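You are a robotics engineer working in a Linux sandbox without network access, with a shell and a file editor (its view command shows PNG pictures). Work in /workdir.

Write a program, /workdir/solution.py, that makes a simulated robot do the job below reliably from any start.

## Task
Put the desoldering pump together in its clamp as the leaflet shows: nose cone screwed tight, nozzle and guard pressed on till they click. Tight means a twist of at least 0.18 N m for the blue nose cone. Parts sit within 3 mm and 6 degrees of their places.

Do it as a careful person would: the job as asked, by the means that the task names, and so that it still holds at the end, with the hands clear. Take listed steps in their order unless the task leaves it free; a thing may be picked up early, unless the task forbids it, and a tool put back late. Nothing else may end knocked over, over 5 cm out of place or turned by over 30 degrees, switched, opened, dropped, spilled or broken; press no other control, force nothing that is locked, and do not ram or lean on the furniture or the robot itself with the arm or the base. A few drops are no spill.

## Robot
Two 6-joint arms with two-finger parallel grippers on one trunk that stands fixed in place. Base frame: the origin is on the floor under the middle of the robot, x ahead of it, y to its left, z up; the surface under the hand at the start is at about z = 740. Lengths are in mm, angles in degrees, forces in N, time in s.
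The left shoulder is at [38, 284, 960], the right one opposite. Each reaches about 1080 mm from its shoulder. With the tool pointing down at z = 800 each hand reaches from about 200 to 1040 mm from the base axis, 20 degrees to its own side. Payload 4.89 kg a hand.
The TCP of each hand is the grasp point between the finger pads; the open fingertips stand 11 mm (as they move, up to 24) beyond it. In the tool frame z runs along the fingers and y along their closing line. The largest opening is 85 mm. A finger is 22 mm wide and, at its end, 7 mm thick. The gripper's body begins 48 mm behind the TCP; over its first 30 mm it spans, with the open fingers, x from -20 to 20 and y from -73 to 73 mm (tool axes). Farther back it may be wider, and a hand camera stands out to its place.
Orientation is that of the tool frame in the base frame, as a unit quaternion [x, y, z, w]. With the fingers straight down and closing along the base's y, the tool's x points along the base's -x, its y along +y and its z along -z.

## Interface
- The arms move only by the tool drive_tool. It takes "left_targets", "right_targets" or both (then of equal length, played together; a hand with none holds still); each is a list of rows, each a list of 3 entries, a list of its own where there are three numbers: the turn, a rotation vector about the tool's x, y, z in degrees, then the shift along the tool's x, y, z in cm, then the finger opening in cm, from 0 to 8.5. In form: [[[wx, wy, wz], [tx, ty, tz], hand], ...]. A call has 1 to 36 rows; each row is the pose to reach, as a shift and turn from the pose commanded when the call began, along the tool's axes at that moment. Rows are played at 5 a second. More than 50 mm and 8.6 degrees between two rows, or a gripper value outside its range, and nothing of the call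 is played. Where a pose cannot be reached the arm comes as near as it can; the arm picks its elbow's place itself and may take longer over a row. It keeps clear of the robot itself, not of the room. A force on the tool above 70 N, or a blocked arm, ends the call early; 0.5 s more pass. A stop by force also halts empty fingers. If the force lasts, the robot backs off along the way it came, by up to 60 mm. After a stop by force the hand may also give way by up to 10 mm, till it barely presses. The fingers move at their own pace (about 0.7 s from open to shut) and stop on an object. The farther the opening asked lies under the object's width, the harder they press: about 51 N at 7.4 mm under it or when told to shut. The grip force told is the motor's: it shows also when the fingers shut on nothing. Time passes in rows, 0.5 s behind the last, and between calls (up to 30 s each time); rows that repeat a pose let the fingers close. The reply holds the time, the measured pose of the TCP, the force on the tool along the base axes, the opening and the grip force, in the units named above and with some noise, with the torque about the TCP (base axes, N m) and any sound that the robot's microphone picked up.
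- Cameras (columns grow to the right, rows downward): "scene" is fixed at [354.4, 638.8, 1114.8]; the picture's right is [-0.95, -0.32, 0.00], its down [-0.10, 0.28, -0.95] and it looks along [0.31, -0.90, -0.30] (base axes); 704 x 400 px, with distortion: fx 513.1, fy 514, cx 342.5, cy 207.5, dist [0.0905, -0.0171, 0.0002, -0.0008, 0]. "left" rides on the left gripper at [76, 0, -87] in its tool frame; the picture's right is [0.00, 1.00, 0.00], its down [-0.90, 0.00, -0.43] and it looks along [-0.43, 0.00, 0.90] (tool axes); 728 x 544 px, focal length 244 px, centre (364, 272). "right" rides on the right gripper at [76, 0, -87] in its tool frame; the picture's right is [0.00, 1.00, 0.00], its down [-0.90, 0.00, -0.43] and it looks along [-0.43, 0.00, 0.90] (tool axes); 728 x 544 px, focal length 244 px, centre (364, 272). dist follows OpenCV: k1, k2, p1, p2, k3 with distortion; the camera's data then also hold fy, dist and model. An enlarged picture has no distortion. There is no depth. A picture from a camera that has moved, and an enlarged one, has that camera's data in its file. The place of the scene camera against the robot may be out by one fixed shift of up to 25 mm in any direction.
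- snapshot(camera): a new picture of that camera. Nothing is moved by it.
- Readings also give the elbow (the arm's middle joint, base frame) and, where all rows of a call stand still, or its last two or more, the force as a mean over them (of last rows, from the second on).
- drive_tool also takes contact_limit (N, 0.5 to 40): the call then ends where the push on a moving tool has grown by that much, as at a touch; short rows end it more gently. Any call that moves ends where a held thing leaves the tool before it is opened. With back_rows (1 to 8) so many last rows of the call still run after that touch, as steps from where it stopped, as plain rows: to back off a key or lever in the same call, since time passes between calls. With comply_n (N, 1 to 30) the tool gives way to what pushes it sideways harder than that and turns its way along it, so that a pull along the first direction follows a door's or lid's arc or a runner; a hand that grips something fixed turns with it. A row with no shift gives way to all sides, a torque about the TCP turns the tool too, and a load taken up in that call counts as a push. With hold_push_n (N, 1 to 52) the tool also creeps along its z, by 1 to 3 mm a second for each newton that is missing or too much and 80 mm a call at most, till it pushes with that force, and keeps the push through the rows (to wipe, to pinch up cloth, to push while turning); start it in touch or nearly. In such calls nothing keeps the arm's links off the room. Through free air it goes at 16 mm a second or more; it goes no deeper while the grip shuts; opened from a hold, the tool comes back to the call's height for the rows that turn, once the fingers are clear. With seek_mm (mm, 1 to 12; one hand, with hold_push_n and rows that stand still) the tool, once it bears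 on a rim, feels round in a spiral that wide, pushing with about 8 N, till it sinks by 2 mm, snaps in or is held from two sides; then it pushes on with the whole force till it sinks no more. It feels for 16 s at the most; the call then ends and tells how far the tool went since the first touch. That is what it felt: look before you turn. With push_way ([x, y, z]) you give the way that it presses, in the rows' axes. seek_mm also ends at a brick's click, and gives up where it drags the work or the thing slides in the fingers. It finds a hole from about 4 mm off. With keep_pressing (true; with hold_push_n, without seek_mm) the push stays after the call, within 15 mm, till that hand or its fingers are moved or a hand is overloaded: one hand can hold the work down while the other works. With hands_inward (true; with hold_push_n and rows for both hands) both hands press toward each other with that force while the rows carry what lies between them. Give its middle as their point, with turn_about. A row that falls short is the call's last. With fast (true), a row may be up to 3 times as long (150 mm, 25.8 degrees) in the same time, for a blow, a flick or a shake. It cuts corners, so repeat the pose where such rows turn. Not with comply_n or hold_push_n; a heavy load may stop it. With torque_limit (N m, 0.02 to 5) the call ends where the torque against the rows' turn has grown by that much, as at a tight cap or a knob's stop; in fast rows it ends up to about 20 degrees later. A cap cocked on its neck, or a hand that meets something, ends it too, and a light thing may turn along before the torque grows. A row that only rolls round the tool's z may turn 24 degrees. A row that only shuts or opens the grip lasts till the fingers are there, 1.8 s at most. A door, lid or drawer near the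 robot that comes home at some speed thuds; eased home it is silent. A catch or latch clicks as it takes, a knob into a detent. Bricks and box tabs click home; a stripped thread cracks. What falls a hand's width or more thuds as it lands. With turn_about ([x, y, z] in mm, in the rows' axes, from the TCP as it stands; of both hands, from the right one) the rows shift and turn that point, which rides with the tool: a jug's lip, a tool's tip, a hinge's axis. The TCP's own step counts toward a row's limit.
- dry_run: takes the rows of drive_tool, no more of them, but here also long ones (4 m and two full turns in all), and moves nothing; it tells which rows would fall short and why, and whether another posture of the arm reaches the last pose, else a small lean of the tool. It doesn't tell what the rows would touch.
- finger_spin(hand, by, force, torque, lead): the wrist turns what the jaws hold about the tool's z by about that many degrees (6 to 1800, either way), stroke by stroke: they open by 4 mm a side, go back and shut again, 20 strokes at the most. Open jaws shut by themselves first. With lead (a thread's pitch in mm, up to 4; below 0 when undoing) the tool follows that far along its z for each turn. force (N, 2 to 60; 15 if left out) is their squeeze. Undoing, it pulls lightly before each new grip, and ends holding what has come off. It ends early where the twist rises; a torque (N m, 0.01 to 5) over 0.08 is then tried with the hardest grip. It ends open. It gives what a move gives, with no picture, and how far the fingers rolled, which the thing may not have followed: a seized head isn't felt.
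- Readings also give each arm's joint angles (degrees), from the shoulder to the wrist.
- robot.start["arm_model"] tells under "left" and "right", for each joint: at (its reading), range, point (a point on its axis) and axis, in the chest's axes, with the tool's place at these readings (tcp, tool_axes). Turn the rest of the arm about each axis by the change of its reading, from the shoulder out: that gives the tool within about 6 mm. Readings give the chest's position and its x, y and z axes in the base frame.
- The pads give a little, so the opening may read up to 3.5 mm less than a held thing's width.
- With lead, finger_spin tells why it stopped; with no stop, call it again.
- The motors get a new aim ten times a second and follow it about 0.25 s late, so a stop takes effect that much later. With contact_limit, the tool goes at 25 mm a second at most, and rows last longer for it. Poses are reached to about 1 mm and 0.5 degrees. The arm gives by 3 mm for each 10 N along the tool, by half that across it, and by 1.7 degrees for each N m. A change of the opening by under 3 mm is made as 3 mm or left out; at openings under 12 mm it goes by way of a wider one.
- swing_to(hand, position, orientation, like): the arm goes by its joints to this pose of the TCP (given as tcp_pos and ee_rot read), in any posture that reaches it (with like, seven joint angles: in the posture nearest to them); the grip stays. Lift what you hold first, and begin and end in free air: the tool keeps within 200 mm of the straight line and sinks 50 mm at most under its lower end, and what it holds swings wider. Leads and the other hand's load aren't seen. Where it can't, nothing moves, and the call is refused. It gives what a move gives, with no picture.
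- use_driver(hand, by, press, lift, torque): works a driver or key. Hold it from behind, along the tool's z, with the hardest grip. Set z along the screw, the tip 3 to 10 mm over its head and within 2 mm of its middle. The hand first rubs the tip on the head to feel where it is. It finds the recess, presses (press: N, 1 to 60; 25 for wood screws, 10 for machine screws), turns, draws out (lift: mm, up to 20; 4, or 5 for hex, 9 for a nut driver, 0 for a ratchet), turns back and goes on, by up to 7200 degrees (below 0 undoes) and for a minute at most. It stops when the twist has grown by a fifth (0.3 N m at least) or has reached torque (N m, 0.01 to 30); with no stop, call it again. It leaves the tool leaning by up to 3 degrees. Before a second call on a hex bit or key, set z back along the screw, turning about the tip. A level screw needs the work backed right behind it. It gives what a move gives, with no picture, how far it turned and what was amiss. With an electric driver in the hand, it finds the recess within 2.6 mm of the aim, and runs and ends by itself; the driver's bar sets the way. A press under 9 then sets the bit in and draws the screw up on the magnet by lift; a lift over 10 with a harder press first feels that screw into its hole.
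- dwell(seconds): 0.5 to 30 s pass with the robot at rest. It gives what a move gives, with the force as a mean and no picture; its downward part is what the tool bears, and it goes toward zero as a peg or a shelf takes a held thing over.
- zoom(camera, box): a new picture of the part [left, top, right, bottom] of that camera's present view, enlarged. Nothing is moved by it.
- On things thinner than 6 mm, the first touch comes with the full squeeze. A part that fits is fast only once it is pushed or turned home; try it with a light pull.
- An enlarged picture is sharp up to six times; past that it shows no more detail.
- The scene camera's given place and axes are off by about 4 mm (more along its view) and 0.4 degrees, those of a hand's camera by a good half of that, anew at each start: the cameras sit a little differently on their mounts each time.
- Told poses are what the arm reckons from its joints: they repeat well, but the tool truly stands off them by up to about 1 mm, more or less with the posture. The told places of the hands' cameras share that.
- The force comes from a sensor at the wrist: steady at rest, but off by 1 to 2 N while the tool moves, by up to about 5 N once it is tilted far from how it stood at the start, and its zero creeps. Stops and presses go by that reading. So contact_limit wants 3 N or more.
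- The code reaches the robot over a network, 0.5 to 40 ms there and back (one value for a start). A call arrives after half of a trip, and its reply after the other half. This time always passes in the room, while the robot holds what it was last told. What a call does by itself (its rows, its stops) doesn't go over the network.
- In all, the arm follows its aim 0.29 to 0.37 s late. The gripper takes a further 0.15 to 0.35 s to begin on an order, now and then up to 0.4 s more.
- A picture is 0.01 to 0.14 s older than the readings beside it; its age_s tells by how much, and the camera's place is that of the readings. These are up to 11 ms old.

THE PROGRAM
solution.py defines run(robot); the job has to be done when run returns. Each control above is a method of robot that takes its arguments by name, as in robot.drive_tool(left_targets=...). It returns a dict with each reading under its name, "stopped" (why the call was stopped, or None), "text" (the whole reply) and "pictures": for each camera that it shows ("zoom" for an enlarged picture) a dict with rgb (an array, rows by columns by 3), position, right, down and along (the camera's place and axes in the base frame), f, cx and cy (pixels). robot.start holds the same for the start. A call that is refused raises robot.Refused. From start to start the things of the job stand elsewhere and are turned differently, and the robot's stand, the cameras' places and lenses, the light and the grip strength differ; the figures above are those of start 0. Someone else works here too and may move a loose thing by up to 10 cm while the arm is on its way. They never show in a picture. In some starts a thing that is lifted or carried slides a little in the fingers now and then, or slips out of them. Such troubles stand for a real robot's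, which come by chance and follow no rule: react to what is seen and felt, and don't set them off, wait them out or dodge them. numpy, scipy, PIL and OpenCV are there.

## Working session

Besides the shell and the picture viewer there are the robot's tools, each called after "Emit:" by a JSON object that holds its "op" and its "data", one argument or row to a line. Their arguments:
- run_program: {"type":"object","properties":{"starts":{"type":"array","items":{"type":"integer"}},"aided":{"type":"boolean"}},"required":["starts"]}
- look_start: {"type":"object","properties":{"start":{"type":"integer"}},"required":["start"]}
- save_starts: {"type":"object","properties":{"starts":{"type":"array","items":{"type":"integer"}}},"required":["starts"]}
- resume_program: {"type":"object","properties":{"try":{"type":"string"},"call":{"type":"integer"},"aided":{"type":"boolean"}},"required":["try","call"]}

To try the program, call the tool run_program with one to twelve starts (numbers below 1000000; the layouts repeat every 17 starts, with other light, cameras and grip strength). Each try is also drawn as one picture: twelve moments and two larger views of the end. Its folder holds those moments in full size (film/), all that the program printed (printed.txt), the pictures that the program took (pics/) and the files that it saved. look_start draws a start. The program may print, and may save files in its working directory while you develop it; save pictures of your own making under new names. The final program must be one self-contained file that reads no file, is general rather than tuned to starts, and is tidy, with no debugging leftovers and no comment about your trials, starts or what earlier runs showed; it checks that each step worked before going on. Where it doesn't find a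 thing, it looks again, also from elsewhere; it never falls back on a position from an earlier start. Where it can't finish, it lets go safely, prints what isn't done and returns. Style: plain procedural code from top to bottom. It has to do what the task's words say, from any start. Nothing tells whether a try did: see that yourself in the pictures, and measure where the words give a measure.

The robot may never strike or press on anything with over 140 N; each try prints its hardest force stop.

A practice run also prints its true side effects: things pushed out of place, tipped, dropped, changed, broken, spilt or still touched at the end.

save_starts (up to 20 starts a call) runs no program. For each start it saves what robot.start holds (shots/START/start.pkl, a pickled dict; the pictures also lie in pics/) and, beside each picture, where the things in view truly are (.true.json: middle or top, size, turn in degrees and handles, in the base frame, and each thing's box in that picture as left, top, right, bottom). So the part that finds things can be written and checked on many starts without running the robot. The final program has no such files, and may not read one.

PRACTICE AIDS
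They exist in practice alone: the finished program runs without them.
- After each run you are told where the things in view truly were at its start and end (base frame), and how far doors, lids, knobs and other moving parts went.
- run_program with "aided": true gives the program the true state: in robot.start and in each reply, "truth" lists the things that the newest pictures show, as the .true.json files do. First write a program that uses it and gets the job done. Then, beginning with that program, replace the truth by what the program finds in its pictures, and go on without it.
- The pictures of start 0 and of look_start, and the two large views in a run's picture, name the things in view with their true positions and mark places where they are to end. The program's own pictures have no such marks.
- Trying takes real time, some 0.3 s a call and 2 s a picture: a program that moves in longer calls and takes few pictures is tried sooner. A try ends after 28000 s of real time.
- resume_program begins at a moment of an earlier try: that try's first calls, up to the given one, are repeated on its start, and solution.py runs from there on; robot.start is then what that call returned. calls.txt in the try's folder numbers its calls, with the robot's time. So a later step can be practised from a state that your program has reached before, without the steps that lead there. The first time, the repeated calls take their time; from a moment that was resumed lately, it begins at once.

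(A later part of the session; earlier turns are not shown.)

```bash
    return [look(world, hand, targets[hand], 470) for hand in SIDE]


def outlooks(centre):
    """Places round a centre from which to look for something that is not where it should be."""
    shifts = [(0, 0), (-190, 0), (-60, 230), (-60, -230), (130, 0), (-220, 260), (-220, -260)]
    return [np.clip(centre[:2] + shift, (400, -300), (880, 300)) for shift in shifts]


def survey(world):
    """Find the barrel, map the table round it, and forget the parts that are no longer where they were."""
    for centre in outlooks(world["rim"]):
        views = overview(world, centre)
        score, rim = spot_barrel(views)
        if score > 0.2:
            break
    else:
        raise Setback("the barrel is not to be seen")
    if np.linalg.norm(rim[:2] - centre) > 70:
        views = overview(world, outlooks(rim)[0])
        rim = spot_barrel(views)[1]
    rim = slide(views, ("barrel", rim, UP), (), (12, 12, 0))[1][1]
    if np.linalg.norm(rim - world["rim"]) > 5:
        world["rim"] = rim
    world["views"], world["boards"] = views, find_boards(views, world["boards"])
    world["ground"], world["bare"] = map_ground(views, world["rim"], world["boards"])
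    for name, part in list(world["parts"].items()):
        showing = [view for view in views if in_picture(view, project(view, middle(part)))]
        scores = [slide([view], part, surroundings(world, name), (4, 4, 0))[0] for view in showing]
        if scores and max(scores) < 0.3 and name != "spring":
            del world["parts"][name]


def calibrate(world, hand):
    """Find a hand camera's error from pictures of the barrel, taken from several sides."""
    side, rim, views = SIDE[hand], world["rim"], []
    park(world, OTHER[hand])
    poses = [(rim + shift, pointing(yaw)) for shift, yaw in
             (((-40, 60 * side, 130), 0), ((0, 0, 60), 80 * side), ((50, 50 * side, 50), 0), ((-10, 0, 60), 0),
              ((0, 0, 60), -80 * side))]
    poses += [backed_off((rim, pointing(yaw, 45)), 70) for yaw in (-55 * side, 10 * side)]
    for pose in poses:
        travel(world, hand, within_reach(hand, pose, rim))
        views.append(look(world, hand, rim - UP * 8, 70))
        if slide(views[-1:], ("barrel", rim, UP), (), 10)[0] < 0.3:
            raise Setback("the barrel is not where it was")
    fix, rim = fit_camera(views, rim)
    if sorted(support([view], ("barrel", rim, UP), ()) for view in views)[1] < 0.35:
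        raise Setback(f"the {hand} camera's pictures of the barrel do not agree")
    world["fix"][hand], world["rim"] = world["fix"][hand] + fix, np.r_[rim[:2], RIM]


def settled(world, part):
    """A part as it rests on its holder or on the ground, and whether either is near enough to bear it."""
    name, at, axis = part
    if min(angle(axis, UP), angle(axis, -UP)) < 6:
        part = name, at, axis = centred(name, middle(part), UP * np.sign(axis[2]))
    for board in world["boards"]:
        if name in board["rests"] and axis[2] == 1 and np.linalg.norm((at - board["rests"][name]) * [1, 1, 0.8]) < 7:
            return (name, np.r_[at[:2], board["rests"][name][2]], axis), True
    points = skin(part)
    gap = (points[:, 2] - cv2.erode(world["ground"], disc(5))[cells(points)]).min()
    return ((name, at - UP * gap, axis), True) if abs(gap) < 6 else (part, False)


def inspect(world, name, guesses):
    """Look at a part from two sides and note how it lies. Tells whether it is there."""
    target = np.mean([middle(guess) for guess in guesses], 0)
    hand = "left" if target[1] > world["rim"][1] else "right"
    blockers, views = surroundings(world, name) + stack(world), []
    park(world, OTHER[hand])
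    for _ in range(2):
        other_eye = views[0]["at"] if views else None
        travel(world, hand, viewpoint(world, hand, skin(guesses[0])[::60], blockers, 10, 350, other_eye))
        views.append(look(world, hand, target, 150 if name == "spring" else 100))
    part, share = best_fit(views, guesses, blockers, (15, 15, 12), 15)
    if share > 0.38:
        world["parts"][name] = settled(world, part)[0]
    return share > 0.38


def find_part(world, name, widely):
    """Seek a part in the latest survey and, if asked, from other places too. Tells whether it was found."""
    on_peg = [[(name, board["rests"][name], UP)] for board in world["boards"] if name == "spring" and name in board["rests"]]
    if any(inspect(world, name, guesses) for guesses in on_peg):
        return True
    tried = []
    for centre in [None] + (outlooks(world["rim"])[1:] if widely else []):
        views = world["views"] if centre is None else overview(world, centre)
        for guesses in spot_part(views, name, world["rim"])[:3 if widely else 1]:
            if all(np.linalg.norm(guesses[-1][1] - place) > 15 for place in tried):
                tried.append(guesses[-1][1])
                if inspect(world, name, guesses):
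                    return True
    return False
E
cat > src/e_grasp.py <<'E'

# ---------------------------------------------------------------- picking up and putting down

def holds_along(zone, width, rotation, floor):
    """Places of the TCP (in a part's own axes) at which the pads hold a line of points, and how well they do."""
    across, deep = np.meshgrid(np.arange(-12, 12.1, 1.5), (1.1, 2.3, 3.6, 5.2, 7, 9, 12, 16))
    centres = np.column_stack([across.ravel(), 0 * across.ravel(), tip_depth(width) - deep.ravel()])
    places = zone.mean(0) - centres @ rotation.T
    local = (zone - places[:, None]) @ rotation
    within = np.minimum(PAD_HALF_WIDTH - abs(local[..., 0]), tip_depth(width) - local[..., 2])
    quality = np.minimum(ramp(within, 0, 3.5).sum(1) / min(len(zone), 28), 1) - abs(centres[:, 0]) / 150
    fingers = places[:, None] + finger_points(width) @ rotation.T
    fouls = ((fingers[..., 2] < floor) & (np.hypot(fingers[..., 0], fingers[..., 1]) < 28)).any(1)
    usable = (quality > 0.25) & ~fouls
    return places[usable], quality[usable]


@functools.lru_cache(maxsize=None)
def holds(name, to_fit):
    """Ways to hold a part: the tool's axes and TCP places in the part's own axes, the width held, and their costs.

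    To fit it, the fingers must stay clear of the barrel. Just to lay it elsewhere, any hold will do.
    """
    part, high = PARTS[name], SHAPES[name]["high"]
    zone, width = (part["zone"], part["width"])
    if not to_fit and name in ("spring", "piston"):
        zone, width = {"spring": ((35, 58), width), "piston": ((18, 30), 24.2)}[name]
    line, families = np.arange(zone[0] + 0.25, zone[1], 0.5)[:, None] * UP, []
    for pitch in (0, 8, 16, 30, 45, 60, 70, 80, 90, -15, -30, -45, -60, -75, -90) if to_fit else range(-165, 181, 15):
        places, quality = holds_along(line, width, pointing(0, pitch), part["floor"] if to_fit else -np.inf)
        families.append((pointing(0, pitch), places, width, abs(pitch) / 60 * to_fit + 3 * (1 - quality)))
    if not to_fit and high < 60:
        by_ends = np.array([[0.0, 0, 1], [1, 0, 0], [0, 1, 0]])
        end_face = UP * high / 2 + np.linspace(-2, 2, 9)[:, None] * level(0)
        places, quality = holds_along(end_face, high, by_ends, -np.inf)
        families.append((by_ends, places, high, 0.5 + 3 * (1 - quality)))
    return [family for family in families if len(family[1])]


def placed(axes, origin, hold):
    """The hand's pose for a hold, when the part has these axes and this origin."""
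    return origin + axes @ hold[0], axes @ hold[1]


def barrel_turns(world, hand, hold, low, high):
    """Turns about the barrel at which a hold can go from high to low (heights over the rim), each with a cost."""
    heights = cv2.dilate(height_map(world, surroundings(world)), disc(21))
    natural, turns = heading(world["rim"] - shoulder(hand)), {}
    for yaw in range(-180, 180, 6):
        poses = [placed(turn(UP, yaw), world["rim"] + UP * height, hold) for height in (low, high)]
        if all(reachable(hand, pose, 10) for pose in poses):
            points = hand_hull(hand, poses[0], 45, 14)
            if (points[:, 2] - heights[cells(points)]).min() > 10:
                turns[yaw] = abs((yaw - natural + 180) % 360 - 180)
    return turns


def free_spot(world, part):
    """The nearest place to a part with bare table all round it."""
    free = world["bare"] & (height_map(world, surroundings(world, part[0])) == TABLE)
    room = cv2.distanceTransform(free.astype(np.uint8), cv2.DIST_L2, 5)
    places = map_points(TABLE)
    cost = np.linalg.norm(places - middle(part), axis=2) + 10 * np.maximum(0, 60 - room)
    cost += 2 * np.maximum(0, places[..., 0] - 760)
    return places[np.unravel_index(cost.argmin(), cost.shape)]


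def laying_pose(world, hand, name, hold, spot):
    """The pose in which a hold lays its part on the table so that it can be taken well, or None."""
    heights = cv2.dilate(height_map(world, surroundings(world, name) + stack(world)), disc(13))
    away, choices = heading(spot - shoulder(hand)), []
    lying = [(level(away + off), abs(off) / 90) for off in range(-90, 91, 30)]
    for axis, cost in {"seal": [(UP, 0), (-UP, 0)], "gasket": [(UP, 0), (-UP, 0)]}.get(name, lying):
        part = centred(name, spot, axis)
        origin = part[1] + UP * (TABLE - skin(part)[:, 2].min())
        for spin in range(0, 360, 15):
            pose = placed(frame(axis) @ turn(UP, spin), origin, hold)
            lean = angle(pose[1][:, 2], -UP)
            if lean < 50 and reachable(hand, pose) and reachable(hand, shifted(pose, UP * 50)):
                points = hand_hull(hand, pose, world["opening"][hand], 14)
                if (points[:, 2] - heights[cells(points)]).min() > -1.5:
                    choices.append((cost + lean / 10 + abs(solve_arm(hand, pose)[0][5]) / 180, pose))
    return min(choices, key=lambda entry: entry[0])[1] if choices else None


def grasp_options(world, part, to_fit):
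    """Grasps of a part at which the hand touches nothing else, each as a dict with its cost."""
    name, at, axis = part
    heights = height_map(world, surroundings(world, name) + stack(world))
    sunk, near = cv2.erode(heights, disc(3)), np.dstack([cv2.dilate(heights, disc(size)) for size in (3, 7, 11)])
    wide, options = cv2.dilate(heights, disc(11)), []
    across = unit(np.cross(axis, UP)) if abs(axis[2]) < 0.99 else frame(axis)[:, 1]
    for (rotation, places, width, costs), spin in itertools.product(holds(name, to_fit), range(0, 360, 15)):
        axes = np.column_stack([np.cross(across, axis), across, axis]) @ turn(UP, spin)
        tool, points = axes @ rotation, at + places @ axes.T
        lean = angle(tool[:, 2], -UP)
        hands = [hand for hand in SIDE if lean < 50 and abs(tool[2, 1]) < 0.4
                 and all(reachable(hand, shifted((points[0], tool), shift), 12) for shift in (UP * 45, -45 * tool[:, 2], 0))]
        if not hands:
            continue
        shut = points[:, None] + finger_points(width) @ tool.T
        clear = (shut[..., 2] > sunk[cells(shut)] + 0.6).all(1)
        for gap, gap_cost in ((7, 0), (4, 0.4), (2, 1.2)):
            fingers = points[:, None] + finger_points(width + 2 * gap) @ tool.T
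            margins = (fingers[..., 2:] > near[cells(fingers)] + 0.6).all(1).sum(1) * clear
            totals = costs + np.array([np.inf, 2, 0.6, 0])[margins] + gap_cost + lean / 20 + 3 * abs(tool[2, 1])
            best = totals.argmin()
            for hand in hands if totals[best] < np.inf else ():
                pose = points[best], tool
                hull = hand_hull(hand, pose, width + 2 * gap, 14)
                hull = hull[(hull - pose[0]) @ tool[:, 2] < tip_depth(width) - 38]
                swept = np.vstack([hull - back * tool[:, 2] for back in (0, 15, 30, 45)])
                if (swept[:, 2] > wide[cells(swept)] + 2).all():
                    effort = (abs(solve_arm(hand, pose)[0][5]) / 200 + 0.6 * (SIDE[hand] * (at - world["rim"])[1] < 0)
                              + 0.8 * (np.linalg.norm(hand_pose(world, hand)[0] - pose[0]) > 80
                                       or turn_between(hand_pose(world, hand)[1], tool) > 10))
                    options.append({"cost": totals[best] + effort, "hand": hand, "pose": pose, "to_fit": to_fit,
                                    "hold": (places[best], rotation), "width": width, "opening": width + 2 * gap})
    return sorted(options, key=lambda option: option["cost"])


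def plan_grasp(world, part):
    """The best grasp with which a part can be fitted or, failing that, laid down in a better way."""
    name, failed = part[0], set()
    for option in grasp_options(world, part, True):
        key = option["hand"], option["hold"][1].tobytes()
        if key not in failed:
            if barrel_turns(world, option["hand"], option["hold"], PARTS[name]["aim"], PARTS[name]["entry"] + 22):
                return option
            failed.add(key)
    spot = free_spot(world, part)
    for option in grasp_options(world, part, False)[:40]:
        if laying_pose(world, option["hand"], name, option["hold"], spot):
            return option
    raise Setback(f"there is no room to take hold of the {name}")


def look_closely(world, hand, name):
    """Measure a part, and the holders next to it, from just in front of it."""
    part = world["parts"].pop(name)
    view = look(world, hand, middle(part), 120 if name == "spring" else 85)
    resting = settled(world, part)[1]
    blockers = surroundings(world) + stack(world)
    part, share = best_fit([view], [part], blockers, (6, 6, 0 if resting else 3), 0 if abs(part[2][2]) == 1 else 5)
    if share < 0.33:
        raise Setback(f"the {name} is not where it was")
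    for board in world["boards"]:
        for key, holder in board["holders"].items():
            if holder[0] in COLOURS and 10 < np.linalg.norm((middle(part) - holder[1])[:2]) < 50:
                refit, share = best_fit([view], [holder], [part], (4, 4, 0), 0)
                board["holders"][key] = refit if share > 0.4 else holder
    world["parts"][name] = settled(world, part)[0]


def pick_up(world, name):
    """Take a part off the table. Gives the grasp that was used."""
    grasp = plan_grasp(world, world["parts"][name])
    for _ in range(3):
        hand, ready = grasp["hand"], backed_off(grasp["pose"], 45)
        park(world, OTHER[hand])
        world["opening"][hand] = max(grasp["opening"], 50.0)
        travel(world, hand, ready)
        look_closely(world, hand, name)
        grasp = plan_grasp(world, world["parts"][name])
        if grasp["hand"] == hand and turn_between(ready[1], grasp["pose"][1]) < 20:
            break
    else:
        raise Setback(f"no steady plan for taking the {name}")
    part = world["parts"].pop(name)
    world["opening"][hand] = grasp["opening"]
    move(world, hand, backed_off(grasp["pose"], 35), 5)
    move(world, hand, grasp["pose"], 3, contact_limit=6)
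    if np.linalg.norm(hand_pose(world, hand)[0] - grasp["pose"][0]) < 3.5:
        set_fingers(world, hand, grasp["width"] - (PARTS[name]["squeeze"] if grasp["to_fit"] else 3))
        if gripping(world, hand) and -4 < world["reply"][hand + "_opening"] - grasp["width"] < 2.5:
            world["held"][hand] = into_tool(hand_pose(world, hand), part)
            move(world, hand, shifted(world["aim"][hand], UP * 40), 8)
            return grasp
        set_fingers(world, hand, grasp["opening"])
    move(world, hand, backed_off(grasp["pose"], 45), 10)
    raise Setback(f"the fingers did not get hold of the {name}")


def let_go(world, hand, gap):
    """Open the fingers by a gap on each side and draw the hand back."""
    set_fingers(world, hand, min(WIDE_OPEN, round(world["reply"][hand + "_opening"] + 2 * gap)))
    world["held"][hand] = None
    pose = backed_off(hand_pose(world, hand), 45)
    move(world, hand, within_reach(hand, pose, pose[0]), 8)


def hold_of(held):
    """The hold (TCP and tool axes, in the part's own axes) that goes with a part as it sits in the fingers."""
    _, at, axis = held
    across = np.array([0.0, 1.0, 0.0]) if abs(axis[1]) < 0.7 else np.array([1.0, 0.0, 0.0])
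    across = unit(across - (across @ axis) * axis)
    rotation = np.array([np.cross(across, axis), across, axis])
    return -rotation @ at, rotation


def lay_down(world, hand):
    """Put the held part gently on a free spot of the table."""
    held = world["held"][hand]
    spot = free_spot(world, from_tool(hand_pose(world, hand), held))
    pose = laying_pose(world, hand, held[0], hold_of(held), spot)
    if pose is None:
        pose = spot, hand_pose(world, hand)[1]
        pose = shifted(pose, UP * (TABLE - skin(from_tool(pose, held))[:, 2].min()))
    park(world, OTHER[hand])
    travel(world, hand, shifted(pose, UP * 35))
    move(world, hand, shifted(pose, UP * 8), 5, contact_limit=5)
    move(world, hand, shifted(pose, -UP * 3), 1.2, contact_limit=4)
    let_go(world, hand, 6)
E
cat > src/f_steps.py <<'E'

# ---------------------------------------------------------------- work at the barrel

def watch(world, hand, base_name, focus, part):
    """Pictures of the barrel's top from the working hand and from the other one, and the base piece in them.

    Both views are shifted to agree on the base piece, so that a part is measured against it finely.
    """
    things, other = stack(world), OTHER[hand]
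    base = next(thing for thing in things if thing[0] == base_name)
    blockers = [thing for thing in things if thing is not base] + ([part] if part else [])
    points = np.vstack([thing_points[abs(thing_points[:, 2] - focus[2]) < 30][::50]
                        for thing_points in map(skin, [base] + ([part] if part else []))])
    pose = viewpoint(world, other, points, (), 38, 290, camera_place(hand_pose(world, hand)))
    if np.linalg.norm(pose[0] - hand_pose(world, other)[0]) > 30:
        world["opening"][other] = WIDE_OPEN
        travel(world, other, pose)
    size = 130 if part and part[0] == "spring" else 90
    views = [look(world, each, focus, size) for each in (hand, other)]
    found, share = best_fit(views, [base], blockers, (8, 8, 3 if base_name != "barrel" else 1), 0)
    if share < 0.3:
        raise Setback(f"the {base_name} is not where it was")
    for view in views:
        refine([view], found, blockers, (1, 0.7, 0.5, 0.4, 0.3), 0, camera=(1.5, 1.5, 0, 0, 0, 0))
    world["rim"] = world["rim"] + (found[1] - base[1]) * [1, 1, 0]
    return views, found


def still_there(world, hand, base):
    """Raise a setback if the watching hand no longer sees the barrel in its place."""
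    view = look(world, OTHER[hand], world["rim"] - UP * 20, 90)
    if slide([view], ("barrel", world["rim"], UP), stack(world)[1:], 3)[0] < 0.3:
        raise Setback("the barrel has moved")


def over_barrel(world, hand, centre, height):
    """The nearest pose that stands the held part upright over a centre, at a height over the rim."""
    position, rotation = hand_pose(world, hand)
    _, at, axis = from_tool((position, rotation), world["held"][hand])
    righting = turn(np.cross(axis, UP), angle(axis, UP))
    return np.r_[centre[:2], RIM + height] + righting @ (position - at), righting @ rotation


def held_height(world, hand):
    return from_tool(hand_pose(world, hand), world["held"][hand])[1][2] - RIM


def bring_over(world, hand, name):
    """Hold the part just over the barrel and measure both. Gives the base piece."""
    part = PARTS[name]
    for hover in (18, 10, 10, 10):
        hold = hold_of(world["held"][hand])
        turns = barrel_turns(world, hand, hold, part["aim"], part["entry"] + hover)
        if not turns:
            raise Setback(f"the {name} sits badly in the fingers")
        goal = over_barrel(world, hand, world["rim"], part["entry"] + hover)
        if hover == 18 or not reachable(hand, goal):
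            park(world, OTHER[hand])
            goal = placed(turn(UP, min(turns, key=turns.get)), world["rim"] + UP * (part["entry"] + hover), hold)
            travel(world, hand, goal)
        else:
            move(world, hand, goal, 5)
        if not gripping(world, hand):
            raise Setback(f"the {name} slipped out of the fingers")
        pose = hand_pose(world, hand)
        expected = from_tool(pose, world["held"][hand])
        views, base = watch(world, hand, part["base"], expected[1] + UP * (20 if name == "spring" else 0), expected)
        grip = expected[1] + expected[2] * np.mean(part["zone"])
        swings = [turn(pose[1][:, 1], tilt) for tilt in (0, -5, 5, -12, 12, -22, 22, -35, 35)]
        guesses = [(name, grip + swing @ (expected[1] - grip), swing @ expected[2]) for swing in swings]
        found, share = best_fit(views, guesses, stack(world), 8, 5)
        if share < 0.35:
            raise Setback(f"the {name} is not to be made out in the fingers")
        world["held"][hand] = into_tool(pose, found)
        if np.linalg.norm((found[1] - base[1])[:2]) < 5 and angle(found[2], UP) < 5:
            return base
    raise Setback(f"the {name} does not keep still in the fingers")


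def push(world, hand, force, rows=8):
    """Push straight down with a force. Tells whether a click was heard."""
    pose = world["aim"][hand]
    drive(world, hand, [pose] * rows, hold_push_n=force, push_way=(pose[1].T @ -UP).tolist())
    return bool(world["reply"].get("heard"))


def set_on(world, hand, name):
    """Lower the held part into its place, push it in if it is a snap fit, and let go. Tells whether it clicked."""
    part = PARTS[name]
    base = bring_over(world, hand, name)
    move(world, hand, over_barrel(world, hand, base[1], part["entry"] + 4), 3)
    for height, step in ((max(part["aim"], part["entry"] - 8), 1.2), (part["aim"], 2.5)):
        if held_height(world, hand) > height + 1:
            if not move(world, hand, over_barrel(world, hand, base[1], height), step, contact_limit=4):
                break
    if not gripping(world, hand):
        raise Setback(f"the {name} slipped out of the fingers")
    if held_height(world, hand) > part["caught"]:
        raise Setback(f"the {name} did not go in")
    still_there(world, hand, base)
    clicked = bool(world["reply"].get("heard"))
    for force in (10, 17, 24, 30) if name in ("nozzle", "guard") else ():
        if not clicked and held_height(world, hand) > part["seat"] - 1:
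            clicked = push(world, hand, force)
    let_go(world, hand, 7)
    return clicked


def look_at_seat(world, hand, name):
    """The part as it now sits on the barrel, or None."""
    part = PARTS[name]
    seat = (name, world["rim"] + UP * part["seat"], UP)
    focus = world["rim"] + UP * np.clip(part["seat"] + SHAPES[name]["high"] / 2, 0, 45)
    views, _ = watch(world, hand, "barrel" if name == "seal" else part["base"], focus, None if name == "spring" else seat)
    if name == "spring":
        return seat
    guesses = [(name, world["rim"] + UP * height, UP) for height in np.arange(part["seat"], part["caught"] + 3, 5)]
    found, share = best_fit(views, guesses, stack(world), 4, 4)
    return found if share > 0.35 else None


def from_above(world, holds_by_pitch, low, high, span):
    """The hand, hold and turns with which work from above can be done most upright over a span of turning."""
    for hold in holds_by_pitch:
        for hand in sorted(SIDE, key=lambda hand: np.linalg.norm(hand_pose(world, hand)[0] - world["rim"])):
            turns = barrel_turns(world, hand, hold, low, high)
            if len(turns) > span / 6:
                return hand, hold, turns
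    raise Setback("the barrel is out of reach")


def press(world, name, part, forces):
    """Press a part home with the fingertips. Gives the hand and whether a click was heard."""
    opening, edge = {"seal": (13.0, 9), "nozzle": (0.0, 2), "guard": (0.0, 7)}[name]
    tips = [(-pointing(0, pitch) @ [edge * (pitch > 0), 0, tip_depth(opening)], pointing(0, pitch)) for pitch in (0, 6, 12, 20, 30)]
    top = part[1] + UP * SHAPES[name]["high"]
    hand, hold, turns = from_above(world, tips, PARTS[name]["seat"] + SHAPES[name]["high"], top[2] - RIM + 20, 0)
    pose = placed(turn(UP, min(turns, key=turns.get)), top, hold)
    world["opening"][hand] = opening
    if elbow_room(world, hand, pose) < 40 or turn_between(pose[1], hand_pose(world, hand)[1]) > 30:
        park(world, OTHER[hand])
    travel(world, hand, shifted(pose, UP * 20))
    move(world, hand, shifted(pose, UP * 4), 3)
    move(world, hand, shifted(pose, -UP * 4), 1.2, contact_limit=4)
    clicked = any(push(world, hand, force) for force in forces)
    move(world, hand, shifted(hand_pose(world, hand), UP * 35), 8)
    world["opening"][hand] = 50.0
    move(world, hand, within_reach(hand, shifted(pose, UP * 35), top), 8)
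    return hand, clicked


def screw(world, cone):
    """Run the nose cone down its thread stroke by stroke, then tighten it. Gives the hand and the torque reached."""
    width, grips = PARTS["nose cone"]["width"], []
    for pitch in (0, 6, 12, 20, 30):
        lowest = PARTS["nose cone"]["floor"] + 2 + PAD_HALF_WIDTH * np.sin(np.radians(pitch))
        grips.append((UP * lowest - pointing(0, pitch) @ [0, 0, tip_depth(width)], pointing(0, pitch)))
    hand, hold, turns = from_above(world, grips, -8, 35, 80)
    first = last = min(turns, key=turns.get)
    for _ in range(12):
        first, last = first + 6 * (first + 6 in turns), last - 6 * (last - 6 in turns)
    park(world, OTHER[hand])
    at, push_way = cone[1].copy(), (hold[1].T @ -UP).tolist()
    about = (hold[1].T @ -hold[0]).tolist()

    def stance(yaw):
        return placed(turn(UP, yaw), at, hold)

    def twist(yaws, **options):
        drive(world, hand, [stance(yaw) for yaw in yaws], push_way=push_way, **options)

    world["opening"][hand] = width + 14
    travel(world, hand, shifted(stance(first), UP * 35))
    if not move(world, hand, stance(first), 3, contact_limit=6):
        raise Setback("the fingers met something on the way to the nose cone")
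    turned, seated = 0.0, False
    while not seated and turned < 1700:
        set_fingers(world, hand, width - 4)
        if not gripping(world, hand):
            raise Setback("the fingers did not get hold of the nose cone")
        twist(np.linspace(first, last, 30)[1:], hold_push_n=6, torque_limit=0.12)
        seated = bool(world["reply"]["stopped"])
        set_fingers(world, hand, width + 12)
        stroke = (first - heading(hand_pose(world, hand)[1] @ hold[1].T[:, 0]) + 90) % 360 - 90
        turned += stroke
        at[2] = max(at[2] - THREAD_PITCH * stroke / 360, RIM + PARTS["nose cone"]["seat"])
        back = np.linspace(first - stroke, first, int(abs(stroke) / 7) + 2)
        drive(world, hand, [stance(yaw) for yaw in back] + [stance(first)])
    idle, torque = world["reply"][hand + "_torque"][2], 0.0
    set_fingers(world, hand, width - 8)
    for yaw in np.arange(first - 1.5, first - 60, -1.5):
        position, rotation = placed(turn(UP, yaw), at, hold)
        pose = np.r_[position[:2], world["aim"][hand][0][2]], rotation
        drive(world, hand, [pose] * 4, hold_push_n=12, push_way=push_way)
        torque = world["reply"][hand + "_torque"][2] - idle
        if torque > TIGHTENING_TORQUE:
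            break
    let_go(world, hand, 7)
    return hand, torque


def is_home(world, part):
    off = part[1] - world["rim"] - UP * PARTS[part[0]]["seat"]
    return np.linalg.norm(off[:2]) < 2.5 and abs(off[2]) < 2 and angle(part[2], UP) < 5


def drive_home(world, hand, name, clicked):
    """See how a part sits, press or screw it as far as it needs, and note it as fitted once it is home."""
    secure = clicked or name in ("spring", "piston", "gasket")
    for round_ in range(4):
        part = look_at_seat(world, hand, name)
        if part is None:
            raise Setback(f"the {name} is not on the barrel")
        if is_home(world, part) and secure:
            world["fitted"][name] = part[1] - world["rim"]
            return
        if name == "nose cone":
            hand, torque = screw(world, part)
            secure = torque > TIGHTENING_TORQUE
        elif name in ("seal", "nozzle", "guard"):
            hand, _ = press(world, name, part, (15, 25, 35, 45)[:2 + round_])
            secure = True
    raise Setback(f"the {name} does not go home")


# ---------------------------------------------------------------- the job

def fetch(world, name):
    """Find a part and take it so that it can be fitted, laying it elsewhere first if need be. Gives the hand."""
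    for _ in range(3):
        survey(world)
        for other in PARTS:
            if other not in world["fitted"] and other not in world["parts"]:
                if not find_part(world, other, other == name) and other == name:
                    raise Setback(f"the {name} is not to be found")
        grasp = pick_up(world, name)
        if grasp["to_fit"]:
            return grasp["hand"]
        lay_down(world, grasp["hand"])
    raise Setback(f"the {name} does not come to lie well")


def stand_clear(world):
    """After a setback: note what the fingers have lost, and lift both hands clear."""
    for hand in SIDE:
        if world["held"][hand] and not gripping(world, hand):
            world["held"][hand] = None
        if not world["held"][hand] and gripping(world, hand):
            let_go(world, hand, 7)
        pose = hand_pose(world, hand)
        if world["held"][hand] and np.linalg.norm((pose[0] - world["rim"])[:2]) < 60:
            rise = PARTS[world["held"][hand][0]]["entry"] + 20 - held_height(world, hand)
            move(world, hand, shifted(pose, UP * max(rise, 0)), 8)


def fit_part(world, name):
    hand = next((hand for hand in SIDE if world["held"][hand]), None)
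    if hand:
        survey(world)
    hand = hand or fetch(world, name)
    drive_home(world, hand, name, set_on(world, hand, name))


def prepare(world, hand):
    if hand == "left" or world["stale"]:
        survey(world)
    calibrate(world, hand)


def persist(world, step, subject):
    """Carry a step out, taking it up again after each setback. Tells whether it came to its end."""
    for attempt in range(7):
        try:
            world["stale"] = attempt > 0
            step(world, subject)
            return True
        except (Setback, world["robot"].Refused) as trouble:
            print(f"{subject}: {trouble}")
            stand_clear(world)
    return False


def run(robot):
    world = {"robot": robot, "reply": robot.start, "white": {}, "fix": dict.fromkeys(SIDE, np.zeros(6)),
             "opening": dict.fromkeys(SIDE, WIDE_OPEN), "held": dict.fromkeys(SIDE),
             "rim": np.array([680.0, 0.0, RIM]), "ground": np.full(MAP_SIZE, 1010.0, np.float32),
             "boards": [], "parts": {}, "fitted": {}}
    world["aim"] = {hand: hand_pose(world, hand) for hand in SIDE}
    steps = [(prepare, hand) for hand in SIDE] + [(fit_part, name) for name in PARTS]
    all(persist(world, step, subject) for step, subject in steps)
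    for hand in SIDE:
        if world["held"][hand]:
            persist(world, lay_down, hand)
    for hand in sorted(SIDE, key=lambda hand: -np.linalg.norm(hand_pose(world, hand)[0] - world["rim"])):
        persist(world, park, hand)
    missing = [name for name in PARTS if name not in world["fitted"]]
    print("Not fitted: " + ", ".join(missing) if missing else "The pump is together.")
E
cat > src/z_debug.py <<'E'


# ---- debugging wrapper
import sys as _sys, time as _time, pickle as _pickle, traceback as _tb
np.set_printoptions(precision=1, suppress=True, linewidth=200)
_LOG = open('log.txt', 'w'); _D = {'n': 0, 'world': None, 'views': [], 'depth': 0}
def _log(*a):
    w = _D['world']; print('%6.1f' % (w['reply']['t'] if w else 0), ' ' * _D['depth'], *a, file=_LOG, flush=True)
def _s(x):
    if isinstance(x, tuple) and len(x) == 3 and isinstance(x[0], str): return '<%s %s tilt %.1f hd %.0f>' % (x[0], x[1], angle(x[2], UP), heading(x[2]))
    if isinstance(x, dict) and 'cost' in x: return 'grasp(%s cost %.1f fit %s at %s lean %.0f pitch %.0f hold %s open %.0f)' % (x['hand'], x['cost'], x['to_fit'], x['pose'][0], angle(x['pose'][1][:, 2], -UP), np.degrees(np.arctan2(x['hold'][1][0, 2], -x['hold'][1][2, 2])), x['hold'][0], x['opening'])
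    if isinstance(x, dict): return ''
    if isinstance(x, list): return '[%d]' % len(x)
    if isinstance(x, tuple): return '(' + ', '.join(_s(y) for y in x) + ')'
    if isinstance(x, np.ndarray) and x.ndim == 2: return ''
    if isinstance(x, (float, np.floating)): return '%.2f' % x
    return str(x)
def _wrap(name, before=True):
    f = globals()[name]
    def g(*a, **k):
        if before: _log(name, *[_s(x) for x in a]); _D['depth'] += 1
        try: r = f(*a, **k)
        finally: _D['depth'] -= before
        if r is not None or not before: _log('=' if before else name, _s(r))
        return r
    globals()[name] = g
for _n in 'calibrate inspect pick_up lay_down set_on press screw look_at_seat'.split(): _wrap(_n)
for _n in 'plan_grasp spot_barrel fit_camera'.split(): _wrap(_n, False)
_look, _best_fit, _drive, _survey, _run, _persist = look, best_fit, drive, survey, run, persist
def look(world, hand, point, size):
    _D['world'] = world; v = _look(world, hand, point, size); v['n'] = _D['n']; _D['n'] += 1; return v
_make_view = make_view
def make_view(picture, white, fix, hands):
    v = _make_view(picture, white, fix, hands); v['rgb'] = picture['rgb']
    _D['views'].append(({k: (cv2.imencode('.jpg', x, [1, 97])[1] if k == 'rgb' else x) for k, x in picture.items()}, white, fix, hands)); return v
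def best_fit(views, guesses, blockers, reach, tilt):
    th, sup = _best_fit(views, guesses, blockers, reach, tilt)
    _log('fit', [v['n'] for v in views], _s(th), 'mid', middle(th), 'sup %.2f' % sup, 'moved', th[1] - guesses[0][1] if len(guesses) < 10 else '')
    _D.setdefault('fits', []).append(([(v['n'], v['at'], v['axes']) for v in views], guesses, blockers, reach, tilt, th, sup))
    return th, sup
def drive(world, hand, poses, **o):
    _D['world'] = world; ok = _drive(world, hand, poses, **o); r = world['reply']
    if o or not ok or r.get('heard') or len(poses) == 3:
        _log('drive', hand[0], len(poses), r[hand + '_tcp_pos'], 'off', np.array(r[hand + '_tcp_pos']) - poses[-1][0], 'F', r[hand + '_ft_force'], 'Tz', r[hand + '_torque'][2], 'op', r[hand + '_opening'], r[hand + '_gripper_force'], {k: v for k, v in o.items() if k != 'push_way'}, (r['stopped'] or '')[:90], 'HEARD ' + str(r['heard']) if r.get('heard') else '')
    return ok
def survey(world):
    _survey(world); _log('survey rim', world['rim'], 'boards', [(b['kind'], b['centre'], round(b['yaw'])) for b in world['boards']], 'known', list(world['parts']))
_print = print
def print(*a, **k):
    if 'file' not in k: _log('PRINT', *a)
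    _print(*a, **k)
def run(robot):
    t = _time.time()
    try: _run(robot)
    except Exception: _log(_tb.format_exc()); raise
    finally:
        _log('real %.0f s, cpu %.0f s, %d pictures' % (_time.time() - t, _time.process_time(), _D['n']))
        _pickle.dump((_D['views'], _D.get('fits'), {k: v for k, v in _D['world'].items() if k not in ('robot', 'reply', 'views')}), open('dbg.pkl', 'wb'))
E
cat > build.sh <<'E'
#!/bin/bash
cd /workdir; cat src/a_head.py src/b_vision.py src/c_map.py src/d_move.py src/e_grasp.py src/f_steps.py > solution.py
[ "$1" = final ] || cat src/z_debug.py >> solution.py
python3 -m pyflakes solution.py 2>/dev/null || python3 -m py_compile solution.py
E
chmod +x build.sh; ./build.sh; python3 t5.py | cut -c1-90 | awk '{print $1,$(NF>12?8:8),$0}' | cut -c1-100 | tail -26
```

```text
34 1 34 barrel 0.67 [2. 6. 0.] | 1 [-1.   0.5] 0.2 | 0 [ 0. -1.] 0.2 1.7s  spr:#0 d7 pis:#0 d2 
35 1 35 barrel 0.61 [1. 4. 0.] | 1 [ 1.  -1.5] -0.4 | 0 [-0.5 -2. ] -0.2 1.4s  spr:NONE pis:#0 
36 1 36 barrel 0.70 [0. 0. 0.] | 1 [-1.  1.] 0.3 | 0 [-0.5 -1. ] 0.2 1.5s  spr:#1 d10 pis:#0 d1
37 | 37 barrel 0.65 [ 2. -2.  0.] | 1 [ 1.  -0.5] 0.6 | 0 [ 0.5 -1. ] 0.1 1.4s  spr:#5 d5 pis:#
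38 1 38 barrel 0.72 [3. 3. 0.] | 1 [1.5 1.5] 0.5 | 0 [-1.5  1. ] -0.1 1.7s  spr:#0 d11 pis:#0 d
39 | 39 barrel 0.70 [ 0. -3.  0.] | 1 [ 1.5 -1.5] 0.4 | 0 [ 1.5 -2.5] -0.3 1.5s  spr:#0 d2 pis:
40 0 40 barrel 0.70 [-4.  3.  0.] | 0 [0. 0.] -0.2 | 1 [-4.   0.5] 0.2 1.4s  spr:#1 d23 pis:#0 
41 1 41 barrel 0.58 [-2.  2.  0.] | 1 [ 0. -1.] 0.2 | 0 [-1.  -0.5] -0.5 1.3s  spr:#0 d3 pis:#0
42 0 42 barrel 0.70 [0. 4. 0.] | 0 [-1.5  0. ] 0.4 | 1 [0. 1.] -0.3 1.5s  spr:#0 d2 pis:#0 d2 s
43 | 43 barrel 0.70 [ 2. -2.  0.] | 1 [-0.5 -1.5] 0.7 | 0 [-0.5 -3. ] 0.7 1.5s  spr:#0 d10 pis:
44 0 44 barrel 0.68 [-2. -1.  0.] | 0 [-1.  0.] -0.1 | 1 [-1.   1.5] 0.3 1.4s  spr:NONE pis:#0 
45 0 45 barrel 0.62 [-5. -1.  0.] | 0 [-1.5 -1. ] -0.2 | 1 [-1.5 -1. ] 0.1 1.5s  spr:#1 d4 pis:
46 1 46 barrel 0.66 [-1.  0.  0.] | 1 [1. 0.] -0.1 | 0 [-1.   0.5] 0.4 1.3s  spr:#0 d3 pis:#0 d
47 1 47 barrel 0.40 [-10.  -7.   0.] | 1 [-4.  0.] 1.0 | 0 [-4.  -1.5] 0.6 1.6s  spr:#0 d4 pis:
48 0 48 barrel 0.65 [-5.  2.  0.] | 0 [-2.5 -1.5] -0.1 | 1 [-3.  1.] 0.2 1.6s  spr:#0 d11 pis:#
49 | 49 barrel 0.71 [ 0. -1.  0.] | 0 [ 0.5 -1. ] 0.0 | 1 [ 0.  -0.5] -0.2 1.6s  spr:#0 d15 pis
50 1 50 barrel 0.75 [2. 0. 0.] | 1 [0.5 0. ] -0.2 | 0 [-0.5 -2. ] -0.2 1.5s  spr:#0 d13 pis:#0 
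51 1 51 barrel 0.66 [-2. -2.  0.] | 1 [-0.5  0.5] 0.4 | 0 [ 0.  -0.5] -0.2 1.5s  spr:#4 d6 pis:
52 1 52 barrel 0.63 [1. 0. 0.] | 1 [0.  0.5] -0.4 | 0 [ 0.  -1.5] -0.2 1.6s  spr:NONE pis:#0 d1
54 | 54 barrel 0.63 [ 2. -2.  0.] | 1 [-0.5 -2.5] 0.2 | 0 [ 0.5 -1. ] -0.1 1.6s  spr:#1 d5 pis:
55 1 55 barrel 0.64 [-1. -1.  0.] | 1 [0.5 1. ] 0.5 | 0 [-2.  -0.5] -0.1 1.6s  spr:NONE pis:#0 
57 1 57 barrel 0.67 [0. 3. 0.] | 1 [-1.  1.] 0.4 | 0 [1.5 0.5] -0.6 1.5s  spr:#0 d9 pis:#0 d2 s
59 0 59 barrel 0.64 [0. 0. 0.] | 0 [-0.5 -1.5] 0.4 | 1 [1. 0.] -0.2 1.6s  spr:NONE pis:#0 d3 se
60 0 60 barrel 0.65 [-2. -2.  0.] | 0 [ 0. -1.] 0.3 | 1 [-0.5 -0.5] 0.7 1.4s  spr:#1 d9 pis:#0 
62 1 62 barrel 0.67 [-1.  3.  0.] | 1 [ 0.  -0.5] -0.1 | 0 [-0.5  0. ] -0.6 1.5s  spr:#2 d5 pis
65 1 65 barrel 0.61 [-1.  2.  0.] | 1 [-0.5  0. ] 0.1 | 0 [ 0.5 -0.5] -0.1 1.4s  spr:#1 d2 pis:
```

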